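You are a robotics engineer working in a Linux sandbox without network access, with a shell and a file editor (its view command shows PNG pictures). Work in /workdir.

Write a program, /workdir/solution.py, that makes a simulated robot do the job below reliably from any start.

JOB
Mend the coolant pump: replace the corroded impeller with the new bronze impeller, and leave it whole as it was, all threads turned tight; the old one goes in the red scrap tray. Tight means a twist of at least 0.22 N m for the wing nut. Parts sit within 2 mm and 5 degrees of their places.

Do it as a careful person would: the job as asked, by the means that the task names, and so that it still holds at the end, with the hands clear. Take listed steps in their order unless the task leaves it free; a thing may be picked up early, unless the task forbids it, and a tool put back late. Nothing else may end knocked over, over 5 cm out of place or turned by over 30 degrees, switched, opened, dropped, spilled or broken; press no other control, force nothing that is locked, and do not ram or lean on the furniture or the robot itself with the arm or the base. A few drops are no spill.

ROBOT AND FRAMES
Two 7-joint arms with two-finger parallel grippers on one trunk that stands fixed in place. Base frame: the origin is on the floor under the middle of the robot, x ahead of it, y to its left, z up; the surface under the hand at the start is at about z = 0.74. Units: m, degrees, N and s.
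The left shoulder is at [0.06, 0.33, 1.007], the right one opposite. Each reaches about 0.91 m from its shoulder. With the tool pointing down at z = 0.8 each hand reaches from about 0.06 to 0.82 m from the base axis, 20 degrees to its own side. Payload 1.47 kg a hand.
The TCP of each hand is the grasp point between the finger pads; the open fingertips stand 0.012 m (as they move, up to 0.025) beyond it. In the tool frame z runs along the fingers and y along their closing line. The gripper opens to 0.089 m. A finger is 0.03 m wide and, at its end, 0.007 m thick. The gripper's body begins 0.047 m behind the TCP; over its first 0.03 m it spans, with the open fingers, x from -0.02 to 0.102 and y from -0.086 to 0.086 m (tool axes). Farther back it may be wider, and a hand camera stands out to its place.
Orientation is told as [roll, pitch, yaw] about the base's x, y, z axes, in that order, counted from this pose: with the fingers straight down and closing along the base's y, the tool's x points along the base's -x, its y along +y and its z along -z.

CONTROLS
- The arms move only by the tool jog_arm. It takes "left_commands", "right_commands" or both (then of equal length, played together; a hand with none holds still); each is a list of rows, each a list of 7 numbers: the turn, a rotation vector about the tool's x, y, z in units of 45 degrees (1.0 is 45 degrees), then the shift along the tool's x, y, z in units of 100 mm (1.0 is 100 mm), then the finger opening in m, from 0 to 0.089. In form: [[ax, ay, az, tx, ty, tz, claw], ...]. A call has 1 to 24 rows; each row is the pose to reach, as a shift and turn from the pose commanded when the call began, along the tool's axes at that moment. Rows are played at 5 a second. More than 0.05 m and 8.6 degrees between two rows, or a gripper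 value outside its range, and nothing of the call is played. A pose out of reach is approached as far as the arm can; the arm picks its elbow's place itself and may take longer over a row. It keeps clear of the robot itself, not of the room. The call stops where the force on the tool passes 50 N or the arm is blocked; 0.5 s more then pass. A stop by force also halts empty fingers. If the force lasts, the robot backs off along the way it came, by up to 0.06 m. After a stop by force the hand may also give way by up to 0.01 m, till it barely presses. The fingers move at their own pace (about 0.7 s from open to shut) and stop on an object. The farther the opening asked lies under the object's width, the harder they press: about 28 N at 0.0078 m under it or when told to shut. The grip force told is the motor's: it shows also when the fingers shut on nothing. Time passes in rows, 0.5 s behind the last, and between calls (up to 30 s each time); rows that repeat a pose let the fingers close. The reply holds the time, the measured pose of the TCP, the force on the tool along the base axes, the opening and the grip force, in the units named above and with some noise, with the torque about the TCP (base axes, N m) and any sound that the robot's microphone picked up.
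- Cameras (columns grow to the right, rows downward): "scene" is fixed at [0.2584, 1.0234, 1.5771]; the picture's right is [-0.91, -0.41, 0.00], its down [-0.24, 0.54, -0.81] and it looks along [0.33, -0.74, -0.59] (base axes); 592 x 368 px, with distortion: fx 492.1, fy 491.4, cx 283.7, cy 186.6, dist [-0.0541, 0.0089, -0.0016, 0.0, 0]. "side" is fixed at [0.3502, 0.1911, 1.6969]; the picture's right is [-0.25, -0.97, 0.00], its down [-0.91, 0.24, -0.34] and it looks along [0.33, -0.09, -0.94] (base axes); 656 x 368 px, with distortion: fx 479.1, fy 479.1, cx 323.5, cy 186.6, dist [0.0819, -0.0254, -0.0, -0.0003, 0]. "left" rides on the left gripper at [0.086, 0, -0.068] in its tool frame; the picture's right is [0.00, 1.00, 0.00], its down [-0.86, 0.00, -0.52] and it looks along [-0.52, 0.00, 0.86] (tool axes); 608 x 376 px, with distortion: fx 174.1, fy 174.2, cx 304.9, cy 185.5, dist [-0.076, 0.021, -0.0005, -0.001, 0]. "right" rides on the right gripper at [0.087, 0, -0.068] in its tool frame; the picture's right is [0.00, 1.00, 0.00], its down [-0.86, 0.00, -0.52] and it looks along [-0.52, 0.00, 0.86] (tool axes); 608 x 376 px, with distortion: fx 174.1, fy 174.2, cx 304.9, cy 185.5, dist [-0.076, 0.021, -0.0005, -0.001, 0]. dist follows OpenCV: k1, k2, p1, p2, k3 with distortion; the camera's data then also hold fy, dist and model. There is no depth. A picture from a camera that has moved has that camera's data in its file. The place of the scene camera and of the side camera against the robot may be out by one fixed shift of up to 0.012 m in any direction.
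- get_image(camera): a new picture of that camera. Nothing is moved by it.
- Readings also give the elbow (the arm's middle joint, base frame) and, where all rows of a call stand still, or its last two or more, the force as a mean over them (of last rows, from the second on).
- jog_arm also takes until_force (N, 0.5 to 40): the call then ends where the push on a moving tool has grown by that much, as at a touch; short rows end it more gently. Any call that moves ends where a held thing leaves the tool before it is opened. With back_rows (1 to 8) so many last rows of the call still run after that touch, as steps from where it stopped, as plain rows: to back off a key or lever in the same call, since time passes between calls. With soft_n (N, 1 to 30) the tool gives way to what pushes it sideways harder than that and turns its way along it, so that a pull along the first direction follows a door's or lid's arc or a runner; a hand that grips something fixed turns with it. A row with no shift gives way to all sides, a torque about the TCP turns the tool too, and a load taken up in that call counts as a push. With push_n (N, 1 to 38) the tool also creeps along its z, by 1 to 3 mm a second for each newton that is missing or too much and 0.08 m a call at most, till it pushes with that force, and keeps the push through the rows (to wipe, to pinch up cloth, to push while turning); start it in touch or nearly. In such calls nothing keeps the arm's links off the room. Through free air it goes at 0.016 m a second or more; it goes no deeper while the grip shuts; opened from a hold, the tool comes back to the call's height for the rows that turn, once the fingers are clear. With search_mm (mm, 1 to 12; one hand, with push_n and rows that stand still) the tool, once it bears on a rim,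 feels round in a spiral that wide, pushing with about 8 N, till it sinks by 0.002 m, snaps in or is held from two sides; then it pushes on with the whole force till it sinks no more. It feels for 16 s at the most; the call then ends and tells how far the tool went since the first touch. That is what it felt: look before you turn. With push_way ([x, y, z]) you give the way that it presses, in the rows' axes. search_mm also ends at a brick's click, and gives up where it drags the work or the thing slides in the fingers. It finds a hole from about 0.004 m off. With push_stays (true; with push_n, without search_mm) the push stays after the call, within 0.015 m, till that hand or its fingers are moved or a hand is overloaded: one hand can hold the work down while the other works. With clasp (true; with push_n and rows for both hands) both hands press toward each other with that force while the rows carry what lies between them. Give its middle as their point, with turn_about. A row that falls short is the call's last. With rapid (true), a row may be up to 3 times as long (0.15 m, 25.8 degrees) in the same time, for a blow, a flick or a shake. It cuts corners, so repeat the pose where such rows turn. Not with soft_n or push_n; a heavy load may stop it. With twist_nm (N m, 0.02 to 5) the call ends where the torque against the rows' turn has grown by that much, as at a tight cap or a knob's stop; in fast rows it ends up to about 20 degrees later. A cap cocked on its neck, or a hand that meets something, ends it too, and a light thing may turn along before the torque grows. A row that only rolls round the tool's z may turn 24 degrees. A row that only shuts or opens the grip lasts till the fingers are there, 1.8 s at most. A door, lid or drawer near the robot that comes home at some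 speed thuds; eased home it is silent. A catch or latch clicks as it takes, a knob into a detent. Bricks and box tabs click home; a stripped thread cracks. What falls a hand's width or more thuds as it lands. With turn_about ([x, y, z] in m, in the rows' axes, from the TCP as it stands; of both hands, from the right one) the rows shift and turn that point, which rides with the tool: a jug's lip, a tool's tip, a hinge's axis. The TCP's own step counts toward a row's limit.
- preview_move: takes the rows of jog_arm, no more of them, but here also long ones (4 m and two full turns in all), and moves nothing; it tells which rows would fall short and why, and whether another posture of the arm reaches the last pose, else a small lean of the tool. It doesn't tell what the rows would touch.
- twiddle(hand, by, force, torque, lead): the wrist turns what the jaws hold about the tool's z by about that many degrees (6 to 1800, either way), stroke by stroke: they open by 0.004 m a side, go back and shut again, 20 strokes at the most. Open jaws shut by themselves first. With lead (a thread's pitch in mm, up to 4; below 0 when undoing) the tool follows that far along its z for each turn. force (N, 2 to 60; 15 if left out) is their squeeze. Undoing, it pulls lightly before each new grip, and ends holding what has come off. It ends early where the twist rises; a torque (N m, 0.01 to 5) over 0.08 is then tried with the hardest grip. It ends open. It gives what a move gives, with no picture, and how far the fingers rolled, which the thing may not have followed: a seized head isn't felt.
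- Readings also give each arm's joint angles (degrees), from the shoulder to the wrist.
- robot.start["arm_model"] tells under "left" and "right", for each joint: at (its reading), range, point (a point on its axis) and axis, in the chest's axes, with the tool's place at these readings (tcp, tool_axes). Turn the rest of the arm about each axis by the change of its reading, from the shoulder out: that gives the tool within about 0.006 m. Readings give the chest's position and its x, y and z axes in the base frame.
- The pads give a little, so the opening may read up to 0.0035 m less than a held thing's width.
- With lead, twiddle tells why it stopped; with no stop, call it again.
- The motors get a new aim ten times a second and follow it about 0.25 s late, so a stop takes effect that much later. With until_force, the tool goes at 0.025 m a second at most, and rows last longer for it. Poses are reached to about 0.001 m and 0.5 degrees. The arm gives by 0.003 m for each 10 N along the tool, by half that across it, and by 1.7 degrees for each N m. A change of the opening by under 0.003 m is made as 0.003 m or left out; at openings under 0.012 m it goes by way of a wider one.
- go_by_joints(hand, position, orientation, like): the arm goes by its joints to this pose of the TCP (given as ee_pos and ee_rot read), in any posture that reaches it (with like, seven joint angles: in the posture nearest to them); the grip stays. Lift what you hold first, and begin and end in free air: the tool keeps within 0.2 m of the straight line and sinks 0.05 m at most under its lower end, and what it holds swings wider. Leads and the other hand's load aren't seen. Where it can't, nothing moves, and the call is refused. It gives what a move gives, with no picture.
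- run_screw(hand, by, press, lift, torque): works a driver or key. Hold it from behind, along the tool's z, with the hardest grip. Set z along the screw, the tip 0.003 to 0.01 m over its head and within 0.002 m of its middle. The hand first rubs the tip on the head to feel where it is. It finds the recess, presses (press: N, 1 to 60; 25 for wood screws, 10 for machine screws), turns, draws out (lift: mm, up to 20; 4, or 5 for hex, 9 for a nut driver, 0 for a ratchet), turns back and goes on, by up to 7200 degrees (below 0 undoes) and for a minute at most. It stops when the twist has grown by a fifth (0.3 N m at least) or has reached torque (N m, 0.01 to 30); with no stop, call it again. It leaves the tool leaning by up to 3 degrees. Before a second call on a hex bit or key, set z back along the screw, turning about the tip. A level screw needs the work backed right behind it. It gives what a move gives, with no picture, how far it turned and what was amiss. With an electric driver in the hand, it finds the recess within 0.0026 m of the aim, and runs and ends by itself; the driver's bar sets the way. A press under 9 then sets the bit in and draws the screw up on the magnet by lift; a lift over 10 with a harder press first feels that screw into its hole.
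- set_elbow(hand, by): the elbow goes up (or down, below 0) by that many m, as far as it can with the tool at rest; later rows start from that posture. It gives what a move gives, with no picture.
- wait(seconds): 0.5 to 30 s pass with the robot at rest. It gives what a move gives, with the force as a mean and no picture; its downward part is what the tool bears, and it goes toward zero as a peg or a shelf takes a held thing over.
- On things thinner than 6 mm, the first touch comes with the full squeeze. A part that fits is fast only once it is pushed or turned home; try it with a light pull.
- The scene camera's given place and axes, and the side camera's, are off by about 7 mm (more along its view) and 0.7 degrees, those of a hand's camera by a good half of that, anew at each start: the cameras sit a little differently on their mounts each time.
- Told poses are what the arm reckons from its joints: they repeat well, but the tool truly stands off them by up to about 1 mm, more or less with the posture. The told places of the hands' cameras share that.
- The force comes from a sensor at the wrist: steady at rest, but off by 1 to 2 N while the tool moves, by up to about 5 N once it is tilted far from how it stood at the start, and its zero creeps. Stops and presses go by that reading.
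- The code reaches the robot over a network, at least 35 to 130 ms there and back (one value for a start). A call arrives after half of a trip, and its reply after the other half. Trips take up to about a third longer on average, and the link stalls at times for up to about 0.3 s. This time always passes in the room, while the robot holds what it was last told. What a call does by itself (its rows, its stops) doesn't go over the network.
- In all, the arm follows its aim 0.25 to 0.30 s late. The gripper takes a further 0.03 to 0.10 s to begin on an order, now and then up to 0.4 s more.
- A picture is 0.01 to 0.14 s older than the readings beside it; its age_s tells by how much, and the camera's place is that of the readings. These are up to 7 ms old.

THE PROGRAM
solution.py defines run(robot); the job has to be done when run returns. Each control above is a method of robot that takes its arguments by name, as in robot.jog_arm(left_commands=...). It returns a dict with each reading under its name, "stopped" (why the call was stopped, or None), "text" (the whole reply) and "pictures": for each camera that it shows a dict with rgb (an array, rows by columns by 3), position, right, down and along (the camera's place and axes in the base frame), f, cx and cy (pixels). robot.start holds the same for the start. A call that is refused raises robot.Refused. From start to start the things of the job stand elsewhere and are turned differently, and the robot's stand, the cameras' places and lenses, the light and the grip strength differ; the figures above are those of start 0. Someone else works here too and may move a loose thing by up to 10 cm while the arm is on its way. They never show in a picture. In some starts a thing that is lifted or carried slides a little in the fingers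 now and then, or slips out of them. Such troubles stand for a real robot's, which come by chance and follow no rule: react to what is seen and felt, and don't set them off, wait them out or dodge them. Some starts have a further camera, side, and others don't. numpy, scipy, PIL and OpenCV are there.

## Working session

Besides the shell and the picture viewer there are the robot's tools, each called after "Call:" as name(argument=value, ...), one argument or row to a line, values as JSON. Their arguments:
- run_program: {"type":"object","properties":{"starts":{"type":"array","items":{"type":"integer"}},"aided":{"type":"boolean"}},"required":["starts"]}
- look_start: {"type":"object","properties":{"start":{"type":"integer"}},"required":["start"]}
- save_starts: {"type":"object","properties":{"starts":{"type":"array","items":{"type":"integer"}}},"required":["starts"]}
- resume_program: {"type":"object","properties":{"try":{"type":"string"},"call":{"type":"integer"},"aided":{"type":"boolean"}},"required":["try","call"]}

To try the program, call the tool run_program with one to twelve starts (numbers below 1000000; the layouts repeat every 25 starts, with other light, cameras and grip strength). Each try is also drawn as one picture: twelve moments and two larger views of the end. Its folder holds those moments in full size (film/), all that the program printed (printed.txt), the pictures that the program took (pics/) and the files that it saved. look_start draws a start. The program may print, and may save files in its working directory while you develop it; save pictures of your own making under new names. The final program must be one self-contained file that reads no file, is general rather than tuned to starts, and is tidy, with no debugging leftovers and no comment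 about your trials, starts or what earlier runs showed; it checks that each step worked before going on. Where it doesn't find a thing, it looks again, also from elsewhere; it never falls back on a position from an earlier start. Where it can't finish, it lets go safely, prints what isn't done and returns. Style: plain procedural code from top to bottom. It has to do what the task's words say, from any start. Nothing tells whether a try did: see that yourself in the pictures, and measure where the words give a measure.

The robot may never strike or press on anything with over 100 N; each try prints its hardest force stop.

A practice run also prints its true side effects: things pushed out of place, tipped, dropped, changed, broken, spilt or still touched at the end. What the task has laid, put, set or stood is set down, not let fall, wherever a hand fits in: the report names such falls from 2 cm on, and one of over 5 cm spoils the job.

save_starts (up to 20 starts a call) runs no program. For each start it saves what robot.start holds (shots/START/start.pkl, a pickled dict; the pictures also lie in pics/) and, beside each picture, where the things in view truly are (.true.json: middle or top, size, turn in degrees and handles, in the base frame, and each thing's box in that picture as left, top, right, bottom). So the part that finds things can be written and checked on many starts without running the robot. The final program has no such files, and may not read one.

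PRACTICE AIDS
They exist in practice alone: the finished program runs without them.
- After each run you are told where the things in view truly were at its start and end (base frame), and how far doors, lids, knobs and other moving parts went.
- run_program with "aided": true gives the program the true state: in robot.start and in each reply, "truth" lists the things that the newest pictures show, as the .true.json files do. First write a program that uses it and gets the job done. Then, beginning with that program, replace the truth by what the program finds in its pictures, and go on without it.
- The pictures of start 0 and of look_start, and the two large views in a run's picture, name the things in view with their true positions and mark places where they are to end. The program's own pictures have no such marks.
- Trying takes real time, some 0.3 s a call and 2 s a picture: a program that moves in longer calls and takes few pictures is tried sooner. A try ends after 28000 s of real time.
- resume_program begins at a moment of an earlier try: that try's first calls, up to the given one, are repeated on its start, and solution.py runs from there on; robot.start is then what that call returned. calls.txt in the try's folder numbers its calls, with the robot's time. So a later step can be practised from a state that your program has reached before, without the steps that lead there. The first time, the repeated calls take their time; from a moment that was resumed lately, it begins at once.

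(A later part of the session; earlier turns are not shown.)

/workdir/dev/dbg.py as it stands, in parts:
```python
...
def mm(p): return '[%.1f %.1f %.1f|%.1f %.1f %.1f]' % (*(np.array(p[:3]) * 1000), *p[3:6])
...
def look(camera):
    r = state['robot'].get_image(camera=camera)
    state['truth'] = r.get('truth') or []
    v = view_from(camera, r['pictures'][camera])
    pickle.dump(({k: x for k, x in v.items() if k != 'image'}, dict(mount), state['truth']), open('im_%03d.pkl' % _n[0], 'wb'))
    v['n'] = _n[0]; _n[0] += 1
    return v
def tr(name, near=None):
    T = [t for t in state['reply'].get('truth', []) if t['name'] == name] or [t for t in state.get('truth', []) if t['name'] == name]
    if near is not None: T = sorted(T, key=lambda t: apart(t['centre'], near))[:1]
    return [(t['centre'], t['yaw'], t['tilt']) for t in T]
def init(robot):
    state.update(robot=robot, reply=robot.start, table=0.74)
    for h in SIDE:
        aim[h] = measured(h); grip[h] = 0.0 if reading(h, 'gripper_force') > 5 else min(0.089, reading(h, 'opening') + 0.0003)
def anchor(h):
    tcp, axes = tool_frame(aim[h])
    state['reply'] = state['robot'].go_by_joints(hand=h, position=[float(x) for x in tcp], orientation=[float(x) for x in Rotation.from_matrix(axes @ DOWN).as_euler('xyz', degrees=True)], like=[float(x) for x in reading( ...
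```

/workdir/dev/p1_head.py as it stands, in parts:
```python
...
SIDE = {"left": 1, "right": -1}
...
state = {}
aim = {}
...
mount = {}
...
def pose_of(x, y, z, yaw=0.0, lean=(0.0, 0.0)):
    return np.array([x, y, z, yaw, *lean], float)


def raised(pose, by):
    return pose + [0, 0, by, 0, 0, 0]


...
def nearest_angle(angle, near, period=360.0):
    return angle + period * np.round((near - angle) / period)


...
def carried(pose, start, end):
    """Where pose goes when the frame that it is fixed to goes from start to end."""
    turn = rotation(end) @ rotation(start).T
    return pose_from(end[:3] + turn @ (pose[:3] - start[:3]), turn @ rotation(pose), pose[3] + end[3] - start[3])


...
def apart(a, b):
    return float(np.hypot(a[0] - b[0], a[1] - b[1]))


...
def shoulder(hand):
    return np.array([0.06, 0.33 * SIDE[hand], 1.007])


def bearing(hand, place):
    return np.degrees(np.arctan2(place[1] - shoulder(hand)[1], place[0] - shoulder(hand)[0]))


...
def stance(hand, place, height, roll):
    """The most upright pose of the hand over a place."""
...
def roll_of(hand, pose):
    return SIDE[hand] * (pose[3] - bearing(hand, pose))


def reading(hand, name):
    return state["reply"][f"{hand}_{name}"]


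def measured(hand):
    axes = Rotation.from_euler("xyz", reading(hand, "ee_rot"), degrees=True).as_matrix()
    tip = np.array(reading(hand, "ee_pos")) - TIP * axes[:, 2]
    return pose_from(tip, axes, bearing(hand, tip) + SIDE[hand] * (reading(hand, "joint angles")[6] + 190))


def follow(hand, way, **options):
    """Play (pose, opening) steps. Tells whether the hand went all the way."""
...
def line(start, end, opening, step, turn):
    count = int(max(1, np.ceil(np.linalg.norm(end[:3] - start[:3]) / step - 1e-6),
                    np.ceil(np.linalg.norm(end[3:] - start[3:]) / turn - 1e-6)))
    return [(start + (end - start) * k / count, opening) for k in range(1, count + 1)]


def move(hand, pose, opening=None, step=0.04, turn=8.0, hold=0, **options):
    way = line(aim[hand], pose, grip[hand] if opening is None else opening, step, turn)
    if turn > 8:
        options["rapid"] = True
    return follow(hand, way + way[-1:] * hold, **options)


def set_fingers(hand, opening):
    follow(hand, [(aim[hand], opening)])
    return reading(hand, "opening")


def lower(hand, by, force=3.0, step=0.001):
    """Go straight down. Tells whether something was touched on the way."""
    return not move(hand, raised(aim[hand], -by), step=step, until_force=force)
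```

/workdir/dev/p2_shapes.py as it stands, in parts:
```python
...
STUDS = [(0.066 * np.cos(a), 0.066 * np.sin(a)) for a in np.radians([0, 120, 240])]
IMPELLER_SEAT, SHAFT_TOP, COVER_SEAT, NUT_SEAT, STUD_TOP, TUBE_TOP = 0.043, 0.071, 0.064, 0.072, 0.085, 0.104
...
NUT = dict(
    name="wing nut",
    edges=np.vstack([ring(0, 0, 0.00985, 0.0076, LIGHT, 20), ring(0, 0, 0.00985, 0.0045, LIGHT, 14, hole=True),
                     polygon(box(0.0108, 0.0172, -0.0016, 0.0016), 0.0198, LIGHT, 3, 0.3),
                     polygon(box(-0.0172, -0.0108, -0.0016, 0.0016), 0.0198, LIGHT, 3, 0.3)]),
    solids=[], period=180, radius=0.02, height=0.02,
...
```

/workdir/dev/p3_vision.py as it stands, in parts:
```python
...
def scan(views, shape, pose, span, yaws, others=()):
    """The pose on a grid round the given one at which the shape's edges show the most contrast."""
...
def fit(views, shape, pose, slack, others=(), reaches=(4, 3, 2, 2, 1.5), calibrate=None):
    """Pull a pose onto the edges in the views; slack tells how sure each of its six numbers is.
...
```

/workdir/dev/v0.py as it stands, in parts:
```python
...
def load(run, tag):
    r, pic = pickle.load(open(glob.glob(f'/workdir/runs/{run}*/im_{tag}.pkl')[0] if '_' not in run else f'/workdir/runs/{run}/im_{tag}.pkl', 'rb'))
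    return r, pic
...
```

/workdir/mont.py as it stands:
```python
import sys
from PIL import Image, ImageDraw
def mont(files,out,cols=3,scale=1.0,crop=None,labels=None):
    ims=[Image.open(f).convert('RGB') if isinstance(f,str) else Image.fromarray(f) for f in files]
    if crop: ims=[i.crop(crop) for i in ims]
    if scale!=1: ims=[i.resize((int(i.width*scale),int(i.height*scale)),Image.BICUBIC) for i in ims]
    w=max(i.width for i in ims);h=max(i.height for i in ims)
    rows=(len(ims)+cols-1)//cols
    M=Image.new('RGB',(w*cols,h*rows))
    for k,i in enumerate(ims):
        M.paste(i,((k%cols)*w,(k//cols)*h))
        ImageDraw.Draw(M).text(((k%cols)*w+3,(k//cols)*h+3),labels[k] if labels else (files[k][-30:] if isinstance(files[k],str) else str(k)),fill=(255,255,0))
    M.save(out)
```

Call:
resume_program(
  try="runs/014_start5",
  call=263,
  aided=true,
)

```text
start 5: the program ran to its end; ended at 716 s after 89 calls; force stops 0; side effects: pm nut2 is still touched; picture: runs/015_start5/film.png
truly, at the start (base frame, m): bronze impeller middle [0.706, 0.14, 0.754], turned -150.0 degrees; pump cover middle [0.672, -0.02, 0.824], turned -90.0 degrees; wing nut middle [0.726, -0.02, 0.822], turned -90.0 degrees; wing nut middle [0.627, 0.037, 0.822], turned -90.0 degrees; wing nut middle [0.627, -0.077, 0.822], turned -90.0 degrees; corroded impeller middle [0.66, -0.02, 0.797], turned -90.0 degrees; scrap top [0.681, -0.258, 0.744], turned -78.0 degrees
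truly, at the end (base frame, m): bronze impeller middle [0.66, -0.02, 0.797], turned -151.0 degrees; pump cover middle [0.671, -0.019, 0.827], turned -90.0 degrees; wing nut middle [0.503, -0.118, 0.75], turned -91.0 degrees; wing nut middle [0.5, -0.05, 0.75], turned -104.0 degrees; wing nut middle [0.627, 0.037, 0.821], turned 61.0 degrees; corroded impeller middle [0.682, -0.258, 0.758], turned -105.0 degrees; scrap top [0.681, -0.258, 0.744], turned -78.0 degrees; red scrap tray middle [0.681, -0.258, 0.755], turned -78.0 degrees; leaflet middle [0.989, -0.078, 0.873], turned -92.0 degrees
 [0.9, -0.5, 0.9] 0.0213 [([0.627, 0.037, 0.826], 85.0, 0)]
5 612.9 True 0.0213 -304.8 0.01 [0.1, 0.09, 0.02] [0.8, -0.3, 1.1] 0.0215 [([0.627, 0.037, 0.826], -94.0, 0)]
6 621.0 True 0.0205 -305.0 -0.01 [0.13, 0.04, 0.03] [1.4, -0.3, 0.7] 0.0213 [([0.627, 0.037, 0.825], 85.0, 0)]
7 628.2 True 0.0208 -305.0 0.0 [0.1, 0.09, 0.0] [0.8, -0.6, 1.3] 0.0208 [([0.627, 0.037, 0.824], -97.0, 0)]
8 634.8 True 0.0208 -305.1 0.0 [0.14, 0.1, 0.03] [1.2, -0.6, 1.2] 0.0213 [([0.627, 0.037, 0.824], 85.0, 0)]
9 642.1 True 0.0213 -305.1 0.01 [0.11, 0.08, 0.02] [1.5, -0.4, 1.0] 0.0213 [([0.627, 0.037, 0.823], -96.0, 0)]
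10 648.5 True 0.0213 -305.1 0.01 [0.14, 0.09, 0.04] [0.2, -1.0, 2.0] 0.0215 [([0.627, 0.037, 0.823], 85.0, 0)]
11 656.1 True 0.0215 -304.9 0.0 [0.15, 0.06, 0.03] [0.5, -0.8, 0.6] 0.022 [([0.627, 0.037, 0.822], -94.0, 0)]
12 662.3 False 0.0208 -208.3 0.0 [0.11, 0.06, 0.0] [0.3, -0.6, 0.8] 0.0208 [([0.627, 0.037, 0.822], 178.0, 0)]
 t 662.3 [626.4 36.9 815.6|-208.3 0.0 0.0] e [0. 0. 0.] F [0.3, -0.6, 0.8] T [0.11, 0.06, 0.0] o 0.0208 0.1
      ['stopped in row 6 (right hand): the torque grew by the amount asked; the commanded pose is now the measured one']
-211.2 0.01 0.0208 0.3 178.0 
-214.0 0.06 0.0215 1.7 176.0 
-217.2 0.08 0.0215 0.7 173.0 
-220.2 0.07 0.0215 1.8 170.0 
-223.2 0.07 0.0215 1.6 167.0 
-226.0 0.07 0.0215 1.4 165.0 
-229.3 0.06 0.0215 1.8 161.0 
-232.2 0.07 0.0215 1.6 158.0 
-235.1 0.07 0.0215 1.8 156.0 
-238.1 0.07 0.0215 2.0 153.0 
-240.9 0.07 0.0215 1.5 150.0 
-244.2 0.07 0.0215 1.4 146.0 
-247.1 0.07 0.0215 1.9 144.0 
-250.0 0.06 0.0215 1.7 141.0 
-253.1 0.07 0.0215 2.4 138.0 
-256.0 0.07 0.0215 1.9 135.0 
-259.1 0.08 0.0215 1.8 132.0 
-262.1 0.07 0.0215 2.2 129.0 
-265.1 0.07 0.0215 2.2 126.0 
-268.2 0.08 0.022 2.5 123.0 
-271.0 0.07 0.022 2.2 120.0 
-274.0 0.08 0.022 2.2 117.0 
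-277.0 0.09 0.022 2.3 114.0 
-280.0 0.12 0.022 2.3 111.0 
-283.1 0.12 0.0225 3.8 108.0 
-286.0 0.15 0.0225 3.6 106.0 
-289.4 -0.01 0.0205 0.2 94.0 
-292.2 0.0 0.0205 0.1 94.0 
-295.1 -0.01 0.0205 0.1 94.0 
-297.9 0.16 0.0225 3.5 94.0 
-301.1 0.03 0.0215 1.4 89.0 
-303.9 -0.01 0.03 0.1 87.0 
-307.3 -0.01 0.0227 0.1 80.0 
-309.9 0.11 0.0213 2.8 80.0 
-312.9 0.0 0.0235 0.4 76.0 
-126.1 -0.01 0.0208 0.0 76.0 
-129.3 -0.01 0.0208 0.1 76.0 
-132.2 0.0 0.0208 0.0 76.0 
-135.1 0.08 0.022 2.7 76.0 
-137.2 0.52 0.0227 14.9 75.0 
-140.0 0.62 0.0227 14.7 73.0 
-143.3 0.68 0.0227 14.2 69.0 
-145.9 0.71 0.0227 14.8 67.0 
-148.9 0.7 0.0227 14.9 64.0 
-151.8 0.82 0.0232 15.5 61.0
```

```bash
cd /workdir; head -32 runs/015_start5/printed.txt | cut -c1-250; tail -2 runs/015_start5/calls.txt
```

```text
0 576.6 True 0.0208 -305.1 -0.01 [0.12, 0.03, 0.02] [0.3, -0.6, 1.1] 0.0213 [([0.627, 0.037, 0.829], 85.0, 0)]
1 583.7 True 0.0213 -305.1 0.0 [0.09, 0.04, 0.03] [0.4, -0.9, 1.1] 0.0215 [([0.627, 0.037, 0.828], -94.0, 0)]
2 590.9 True 0.0213 -305.1 0.0 [0.14, 0.03, 0.03] [0.4, -0.7, 1.2] 0.022 [([0.627, 0.037, 0.828], 86.0, 0)]
3 598.2 True 0.0208 -305.0 0.0 [0.12, 0.04, 0.03] [0.8, -1.2, 1.1] 0.0213 [([0.627, 0.037, 0.827], -95.0, 0)]
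4 605.7 True 0.0213 -305.0 0.0 [0.12, 0.07, 0.02] [0.9, -0.5, 0.9] 0.0213 [([0.627, 0.037, 0.826], 85.0, 0)]
5 612.9 True 0.0213 -304.8 0.01 [0.1, 0.09, 0.02] [0.8, -0.3, 1.1] 0.0215 [([0.627, 0.037, 0.826], -94.0, 0)]
6 621.0 True 0.0205 -305.0 -0.01 [0.13, 0.04, 0.03] [1.4, -0.3, 0.7] 0.0213 [([0.627, 0.037, 0.825], 85.0, 0)]
7 628.2 True 0.0208 -305.0 0.0 [0.1, 0.09, 0.0] [0.8, -0.6, 1.3] 0.0208 [([0.627, 0.037, 0.824], -97.0, 0)]
8 634.8 True 0.0208 -305.1 0.0 [0.14, 0.1, 0.03] [1.2, -0.6, 1.2] 0.0213 [([0.627, 0.037, 0.824], 85.0, 0)]
9 642.1 True 0.0213 -305.1 0.01 [0.11, 0.08, 0.02] [1.5, -0.4, 1.0] 0.0213 [([0.627, 0.037, 0.823], -96.0, 0)]
10 648.5 True 0.0213 -305.1 0.01 [0.14, 0.09, 0.04] [0.2, -1.0, 2.0] 0.0215 [([0.627, 0.037, 0.823], 85.0, 0)]
11 656.1 True 0.0215 -304.9 0.0 [0.15, 0.06, 0.03] [0.5, -0.8, 0.6] 0.022 [([0.627, 0.037, 0.822], -94.0, 0)]
12 662.3 False 0.0208 -208.3 0.0 [0.11, 0.06, 0.0] [0.3, -0.6, 0.8] 0.0208 [([0.627, 0.037, 0.822], 178.0, 0)]
 t 662.3 [626.4 36.9 815.6|-208.3 0.0 0.0] e [0. 0. 0.] F [0.3, -0.6, 0.8] T [0.11, 0.06, 0.0] o 0.0208 0.1
      ['stopped in row 6 (right hand): the torque grew by the amount asked; the commanded pose is now the measured one']
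-211.2 0.01 0.0208 0.3 178.0 
-214.0 0.06 0.0215 1.7 176.0 
-217.2 0.08 0.0215 0.7 173.0 
-220.2 0.07 0.0215 1.8 170.0 
-223.2 0.07 0.0215 1.6 167.0 
-226.0 0.07 0.0215 1.4 165.0 
-229.3 0.06 0.0215 1.8 161.0 
-232.2 0.07 0.0215 1.6 158.0 
-235.1 0.07 0.0215 1.8 156.0 
-238.1 0.07 0.0215 2.0 153.0 
-240.9 0.07 0.0215 1.5 150.0 
-244.2 0.07 0.0215 1.4 146.0 
-247.1 0.07 0.0215 1.9 144.0 
-250.0 0.06 0.0215 1.7 141.0 
-253.1 0.07 0.0215 2.4 138.0 
-256.0 0.07 0.0215 1.9 135.0 
-259.1 0.08 0.0215 1.8 132.0 
351 715.4 s jog_arm
352 716.4 s jog_arm
```

```bash
cd /workdir/dev; cat > e12.py <<'E'
def run(robot):
    init(robot); state['table'] = 0.7405; Z = 0.7405
    h = 'right'; pump = pose_of(0.6593, -0.0203, Z); sh = NUT
    studs = [carried(pose_of(*s, 0), np.zeros(6), pump) for s in STUDS]
    def P(i, yaw, z=0.8158):
        p = stance(h, studs[i], 0.845, 0); p[2] = z; p[3] = yaw; return p
    wing = {1: -96}
    def rundown(i):
        y0 = nearest_angle(wing[i] - 5, bearing(h, studs[i]) - 40, 180); y0 = min(y0, bearing(h, studs[i]) - 20) if y0 < bearing(h, studs[i]) else y0 - 180
        move(h, P(i, y0, 0.86), 0.046, turn=20); anchor(h); move(h, P(i, y0), step=0.015)
        for k in range(16):
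            ok = follow(h, [(P(i, y0), 0.021)] + line(P(i, y0), P(i, y0 - 205), 0.021, 0.04, 23) + [(P(i, y0 - 205), 0.046)] + line(P(i, y0 - 205), P(i, y0), 0.046, 0.04, 23), rapid=True, twist_nm=0.07)
            if not ok or k in (0, 1): print(i, k, state['reply']['t'], ok, round(measured(h)[3], 1), reading(h, 'ft_torque'), reading(h, 'opening'), tr('wing nut', studs[i]), tr('pump cover'))
            if not ok: break
        wing[i] = aim[h][3] + 28
        move(h, P(i, aim[h][3] + 20), 0.046, turn=20); move(h, raised(aim[h], 0.05))
    rundown(1)
    for i, (x, y, yaw) in ((2, (0.5, -0.05, -104)), (0, (0.503, -0.118, -91))):
        b = pose_of(x, y, Z, yaw)
        gy = nearest_angle(yaw, bearing(h, b) - 110, 180)
        move(h, pose_of(x, y, 0.87, gy), 0.046, turn=20); move(h, pose_of(x, y, 0.785, gy)); anchor(h); v = look(h) if 0 else None
        move(h, pose_of(x, y, 0.785, gy), hold=1); mount[h] = np.array([0.0018, 0.0002, -0.0047, 0.0049, 0.0039, 0.0002]); v = look(h)
        b = scan([v], sh, b, 0.005, [-10, 0, 10]); b, q = fit([v], sh, b, [0.005, 0.005, 0.0005, 10, 0.3, 0.3], reaches=(2, 2, 1.5))
        gy = nearest_angle(b[3], gy, 180)
        move(h, pose_of(*b[:2], 0.765, gy)); move(h, pose_of(*b[:2], Z + 0.0035, gy), step=0.005, until_force=5)
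        set_fingers(h, 0.0); g0 = measured(h)
        move(h, raised(aim[h], 0.11))
        want = [0, -240, -120][i]
        target = pose_of(*studs[i][:2], Z + STUD_TOP + 0.004, b[3] + want - gy, P(i, 0)[4:] * 0)
        move(h, carried(g0, b, raised(target, 0.025)), turn=20); move(h, carried(g0, b, target), hold=2); v = look(h)
        p, q = fit([v], sh, carried(b, g0, v['hand']), [0.002, 0.002, 0.002, 5, 3, 3], reaches=(2, 2, 1.5)); print('hover', mm(p), mm(carried(b, g0, v['hand'])), q); 
        top = aim[h].copy()
        lower(h, 0.016, 4, 0.001); print('sunk', top[2] - measured(h)[2], tr('wing nut', studs[i]))
        set_fingers(h, 0.046); print(tr('wing nut', studs[i])); wing[i] = target[3]
        move(h, raised(aim[h], 0.03))
        rundown(i)
    print(wing); move(h, stance(h, pump, 0.87, 25), turn=20, hold=1); look(h)
E
mk(){ cat p1_head.py p2_shapes.py p3_vision.py dbg.py $1 > ../solution.py; }; mk e12.py; python3 -m py_compile ../solution.py
```

```text
(no output)
```

Call:
resume_program(
  try="runs/014_start5",
  call=263,
  aided=true,
)

```text
start 5: the program ran to its end; ended at 862 s after 88 calls; force stops 0; side effects: none; picture: runs/016_start5/film.png
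truly, at the start (base frame, m): bronze impeller middle [0.706, 0.14, 0.754], turned -150.0 degrees; pump cover middle [0.672, -0.02, 0.824], turned -90.0 degrees; wing nut middle [0.726, -0.02, 0.822], turned -90.0 degrees; wing nut middle [0.627, 0.037, 0.822], turned -90.0 degrees; wing nut middle [0.627, -0.077, 0.822], turned -90.0 degrees; corroded impeller middle [0.66, -0.02, 0.797], turned -90.0 degrees; scrap top [0.681, -0.258, 0.744], turned -78.0 degrees
truly, at the end (base frame, m): bronze impeller middle [0.66, -0.02, 0.797], turned -151.0 degrees; pump cover middle [0.672, -0.02, 0.824], turned -90.0 degrees; wing nut middle [0.747, 0.044, 0.751], turned -141.0 degrees; wing nut middle [0.627, -0.077, 0.822], turned -94.0 degrees; wing nut middle [0.627, 0.037, 0.822], turned 175.0 degrees; corroded impeller middle [0.682, -0.258, 0.758], turned -105.0 degrees; scrap top [0.681, -0.258, 0.744], turned -78.0 degrees; red scrap tray middle [0.681, -0.258, 0.755], turned -78.0 degrees; leaflet middle [0.989, -0.078, 0.873], turned -92.0 degrees
1 0 579.0 True -100.9 [0.09, 0.05, -0.01] 0.046 [([0.627, 0.037, 0.829], 83.0, 0)] [([0.672, -0.02, 0.824], -90.0, 0)]
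1 1 585.1 True -100.8 [0.08, 0.05, 0.0] 0.0465 [([0.627, 0.037, 0.828], -91.0, 0)] [([0.672, -0.02, 0.824], -90.0, 0)]
1 12 650.5 False -198.5 [0.11, 0.1, 0.0] 0.0213 [([0.627, 0.037, 0.822], 175.0, 0)] [([0.672, -0.02, 0.825], -90.0, 1)]
hover [624.7 -77.7 829.9|-120.5 -0.5 1.2] [625.9 -77.5 830.1|-119.8 -0.1 0.1] 0.6153846153846154
sunk 0.010056302323954047 [([0.627, -0.077, 0.829], -119.0, 0)]
[([0.627, -0.077, 0.829], -119.0, 0)]
2 0 680.6 True -125.0 [0.15, 0.07, 0.01] 0.046 [([0.627, -0.077, 0.829], 68.0, 0)] [([0.672, -0.02, 0.825], -90.0, 1)]
2 1 686.8 True -124.8 [0.14, 0.03, -0.01] 0.0465 [([0.627, -0.077, 0.828], -114.0, 0)] [([0.672, -0.02, 0.825], -90.0, 1)]
2 11 746.4 False -299.4 [0.07, 0.07, -0.01] 0.0213 [([0.627, -0.077, 0.822], -94.0, 0)] [([0.672, -0.02, 0.824], -90.0, 0)]
hover [707.2 -28.2 853.0|-5.8 1.8 -0.5] [707.7 -28.4 852.5|-6.5 0.1 -0.0] 0.5094339622641509
sunk 0.015599695385209333 [([0.708, -0.028, 0.847], -6.0, 0)]
[([0.708, -0.028, 0.822], -5.0, 0)]
0 0 780.1 True -4.9 [0.1, 0.04, 0.0] 0.046 [([0.747, 0.044, 0.751], -141.0, 6)] [([0.672, -0.02, 0.824], -90.0, 0)]
0 1 785.3 True -4.9 [0.07, 0.0, 0.0] 0.046 [([0.747, 0.044, 0.751], -141.0, 6)] [([0.672, -0.02, 0.824], -90.0, 0)]
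{1: np.float64(-170.5), 2: np.float64(-271.39982546685326), 0: np.float64(23.0)}
```

```bash
cd /workdir; head -8 runs/016_start5/printed.txt | cut -c1-250; tail -2 runs/016_start5/calls.txt
```

```text
1 0 579.0 True -100.9 [0.09, 0.05, -0.01] 0.046 [([0.627, 0.037, 0.829], 83.0, 0)] [([0.672, -0.02, 0.824], -90.0, 0)]
1 1 585.1 True -100.8 [0.08, 0.05, 0.0] 0.0465 [([0.627, 0.037, 0.828], -91.0, 0)] [([0.672, -0.02, 0.824], -90.0, 0)]
1 12 650.5 False -198.5 [0.11, 0.1, 0.0] 0.0213 [([0.627, 0.037, 0.822], 175.0, 0)] [([0.672, -0.02, 0.825], -90.0, 1)]
hover [624.7 -77.7 829.9|-120.5 -0.5 1.2] [625.9 -77.5 830.1|-119.8 -0.1 0.1] 0.6153846153846154
sunk 0.010056302323954047 [([0.627, -0.077, 0.829], -119.0, 0)]
[([0.627, -0.077, 0.829], -119.0, 0)]
2 0 680.6 True -125.0 [0.15, 0.07, 0.01] 0.046 [([0.627, -0.077, 0.829], 68.0, 0)] [([0.672, -0.02, 0.825], -90.0, 1)]
2 1 686.8 True -124.8 [0.14, 0.03, -0.01] 0.0465 [([0.627, -0.077, 0.828], -114.0, 0)] [([0.672, -0.02, 0.825], -90.0, 1)]
350 861.7 s jog_arm
351 861.8 s get_image
```

View /workdir/runs/015_start5/film.png

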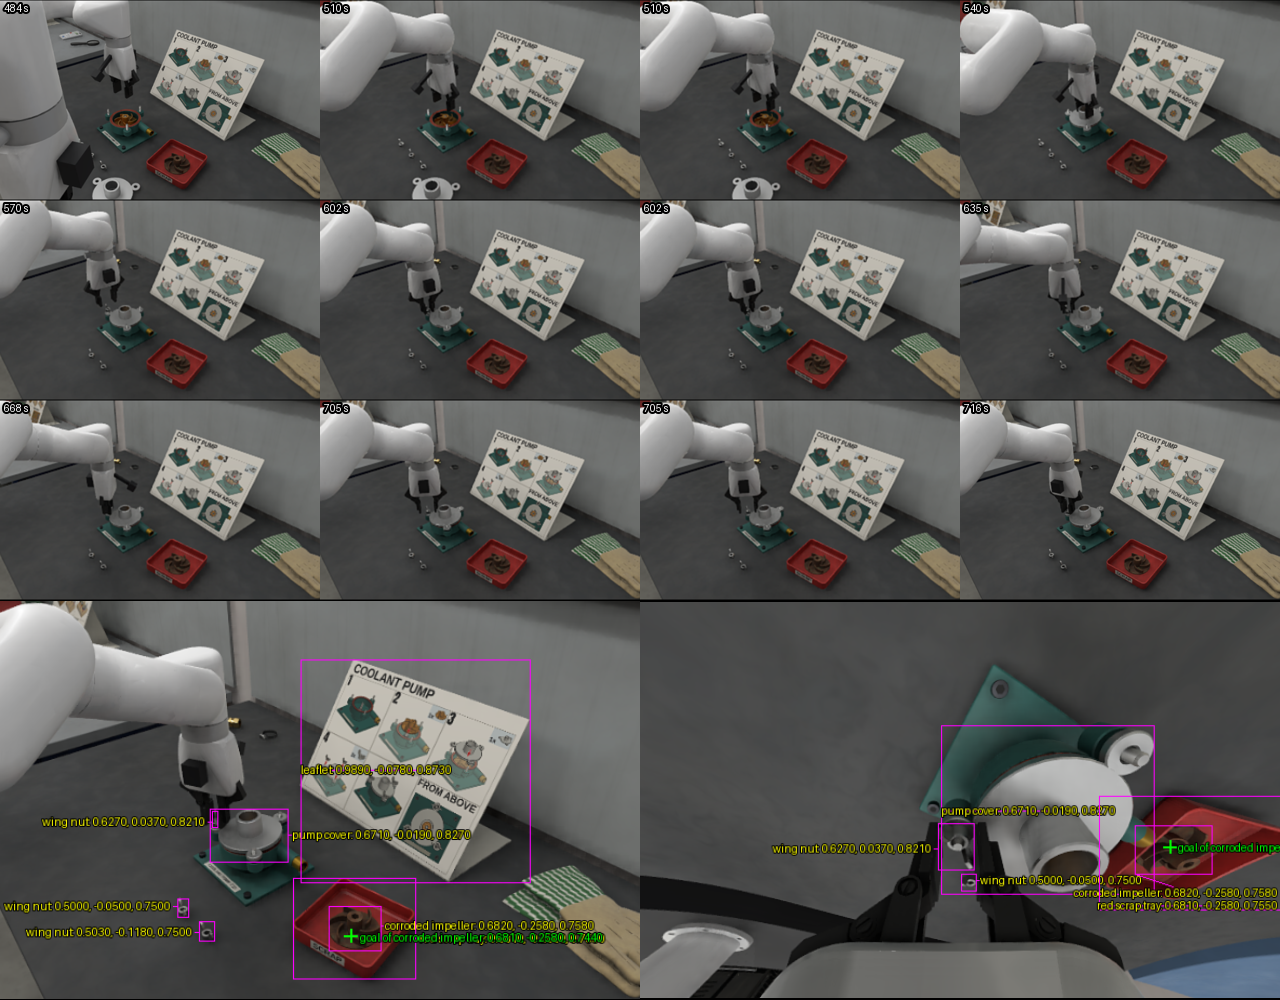

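```bash
cd /workdir/dev; python3 - <<'E'
import pickle
r=pickle.load(open('../shots/0/start.pkl','rb'))
m=r['arm_model']
print({k:(v if k!='joints' else '') for k,v in m['left'].items()} if isinstance(m['left'],dict) else m['left'])
for h in ('left','right'):
    j=m[h]['joints'] if 'joints' in m[h] else m[h]
    print([ (x['at'],x['range']) for x in j])
E
grep -h "joint" ../runs/008_start5/printed.txt | head -3; head -c 2500 ../runs/008_start5/printed.txt
```

```text
{'at': [83.55, -41.13, -46.04, 119.47, -28.44, 91.5, -135.16], 'range': [[-175.0, 175.0], [-116.0, 118.0], [-175.0, 175.0], [-3.0, 181.0], [-175.0, 175.0], [-95.0, 178.0], [-175.0, 175.0]], 'point': [[0.06, 0.33, 0.0], [0.06, 0.33, 0.0], [0.0383, 0.5215, 0.2207], [0.079, 0.4985, 0.2447], [0.3467, 0.2849, 0.3222], [0.3467, 0.2849, 0.3222], [0.401, 0.2316, 0.2252]], 'axis': [[0.0, 0.0, -1.0], [0.9937, 0.1124, 0.0], [0.0739, -0.6537, -0.7532], [0.6289, 0.6167, -0.4735], [-0.7102, 0.7035, -0.0271], [0.7037, 0.7105, 0.0029], [-0.0027, -0.0014, 1.0]], 'slides': [False, False, False, False, False, False, False], 'tcp': [0.4014, 0.2318, 0.0754], 'tool_axes': [[-1.0, -0.002, -0.0027], [-0.002, 1.0, 0.0013], [0.0027, 0.0014, -1.0]]}
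{'stopped': None, 'text': 'right hand would fall short: row 1 (row 1: the arm is stretched; short by 0.022 m and 0.0 degrees; no clear posture reaches the last pose from here; it does with the tool turned by [11.0, -11.0, 0.0] degrees about the base axes)', 'right hand would fall short': 'row 1 (row 1: the arm is stretched; short by 0.022 m and 0.0 degrees; no clear posture reaches the last pose from here; it does with the tool turned by [11.0, -11.0, 0.0] degrees about the base axes)', 'truth': [{'name': 'bronze impeller', 'centre': [0.706, 0.14, 0.754], 'size': [0.08, 0.08, 0.029], 'yaw': -150.0, 'tilt': 0, 'foot_top_z': [0.74, 0.769]}, {'name': 'pump cover', 'centre': [0.672, -0.02, 0.824], 'size': [0.14, 0.135, 0.04], 'yaw': -90.0, 'tilt': 0, 'foot_top_z': [0.804, 0.844]}, {'name': 'wing nut', 'centre': [0.726, -0.02, 0.822], 'size': [0.039, 0.016, 0.02], 'yaw': -90.0, 'tilt': 0, 'foot_top_z': [0.812, 0.832]}, {'name': 'wing nut', 'centre': [0.627, 0.037, 0.822], 'size': [0.039, 0.016, 0.02], 'yaw': -90.0, 'tilt': 0, 'foot_top_z': [0.812, 0.832]}, {'name': 'wing nut', 'centre': [0.627, -0.077, 0.822], 'size': [0.039, 0.016, 0.02], 'yaw': -90.0, 'tilt': 0, 'foot_top_z': [0.812, 0.832]}, {'name': 'corroded impeller', 'centre': [0.66, -0.02, 0.797], 'size': [0.08, 0.08, 0.029], 'yaw': -90.0, 'tilt': 0, 'foot_top_z': [0.783, 0.812]}, {'name': 'scrap', 'top': [0.681, -0.258, 0.744], 'size': [0.134, 0.134], 'yaw': -78.0}, {'name': 'red scrap tray', 'centre': [0.681, -0.258, 0.755], 'size': [0.14, 0.14, 0.03], 'yaw': -78.0, 'tilt': 0, 'foot_top_z': [0.74, 0.77]}, {'name': 'leaflet', 'centre': [0.989, -0.078, 0.873], 'size': [0.42, 0.193, 0.265], 'yaw': -92.0, 'tilt': 0, 'foot_top_z': [0.74, 1.005]}], 'pictures': {}}
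2 t 6.5 p [0.7117, -0.0257, 0.8876] [1.5, 0.6, -90.1] e [-13.7  -5.4   5.6] [-0.2  0.3 -0.1] F [0.0, -0.1, -0.3] T [0.01, 0.01, 0.0] o 0.0887 0.1 [29.0, 70.6, -22.6, 20.6, 21.3, 88.7, -68.7]
      ['right hand out of reach, approached as far as the arm can: row 3 (row 3: the arm is stretched; short by 0.016 ']
right hand would fall short: row 1 (row 1: the arm is stretched; short by 0.016 m and 0.0 degrees; no clear posture reaches the last pose from here; it does with the tool turned by [11.0, -11.0, 0.0] 
3 t 7.7 p [0.7115, -0.0255, 0.8882] [2.5, 1.1, -90.1] e [-13.6  -5.1   6.2] [-0.2  0.2 -0.1] F [0.0, -0.1, 0.1] T [0.02, 0.0, 0.0] o 0.0887 0.0 [31.2, 61.9, -18.0, 37.0, 16.1, 80.0, -69.6]
every row is in reach
4 t 9.0 p [0.7116, -0.0258, 0.888Traceback (most recent call last):
  File "<stdin>", line 7, in <module>
TypeError: string indices must be integers, not 'str'
```

```bash
cd /workdir/dev; cat > t.py <<'E'
from off import *
for run in sorted(glob.glob('/workdir/runs/01[0-2]*'))+glob.glob('/workdir/runs/004*'):
    out=[]
    for f in sorted(glob.glob(run+'/im_*.pkl')):
        r,p=pickle.load(open(f,'rb')); state['reply']=r
        for h in SIDE:
            q=measured(h)
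            if q[2]<0.93: out.append('%s%d:%d(%.2f)'%(h[0],roll_of(h,q),reading(h,'joint angles')[6]+180-roll_of(h,q),apart(q,shoulder(h))))
    print(run[-11:],' '.join(out))
E
python3 t.py
```

```text
/010_start5 r388:-32(0.64) r387:-32(0.64) r387:-32(0.64) r387:-32(0.64) r374:-52(0.42) r374:-52(0.42) r394:-47(0.50) r389:-41(0.56) r386:-30(0.65) r386:-30(0.65) r385:-30(0.65) r385:-29(0.65) r365:-34(0.62) r383:-28(0.67) r383:-28(0.67) r383:-28(0.67) r383:-28(0.67)
/011_start5 r27:-4(0.67) r27:-4(0.67) r27:-4(0.68) r27:-3(0.68) r35:1(0.42) r35:-1(0.42) r27:-3(0.68) r27:-3(0.68) r27:-3(0.67) r27:-3(0.68) r21:-5(0.62) r27:-2(0.68) r27:-1(0.72) r87:-6(0.68) r147:-10(0.68)
/012_start0 l24:25(0.65) l24:27(0.65) l24:21(0.63) l115:18(0.63) l205:18(0.63) l295:18(0.63) l24:30(0.63)
012_start10 l24:-5(0.58) l24:-6(0.58) r24:-12(0.61) r115:-19(0.61) r204:-25(0.61) r294:-29(0.61) r25:-12(0.61)
012_start12 l25:-8(0.76) l25:-10(0.76) l24:-12(0.65) l115:-18(0.65) l204:-22(0.65) l294:-25(0.65) l24:-13(0.65)
012_start17 l24:-4(0.54) l24:-5(0.54) l25:-4(0.63) l115:-10(0.63) l205:-16(0.63) l295:-22(0.63) l25:-3(0.63)
/012_start3 l25:-6(0.51) l25:-8(0.51) r24:-17(0.65) r114:-22(0.65) r204:-25(0.65) r294:-27(0.65) r25:-18(0.65)
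/012_start6 l24:-3(0.76) l24:-4(0.76) r25:23(0.63) r115:22(0.63) r205:21(0.63) r295:21(0.63) r25:31(0.63)
004_start24 l25:-12(0.59) l24:-14(0.60) l2:3(0.67) l2:3(0.67) l2:3(0.67) l2:4(0.61) l2:3(0.67) l20:-14(0.55) l110:-21(0.55) l24:-14(0.60) l144:-23(0.60) l204:-27(0.60) l264:-30(0.60) l84:-18(0.60)
```

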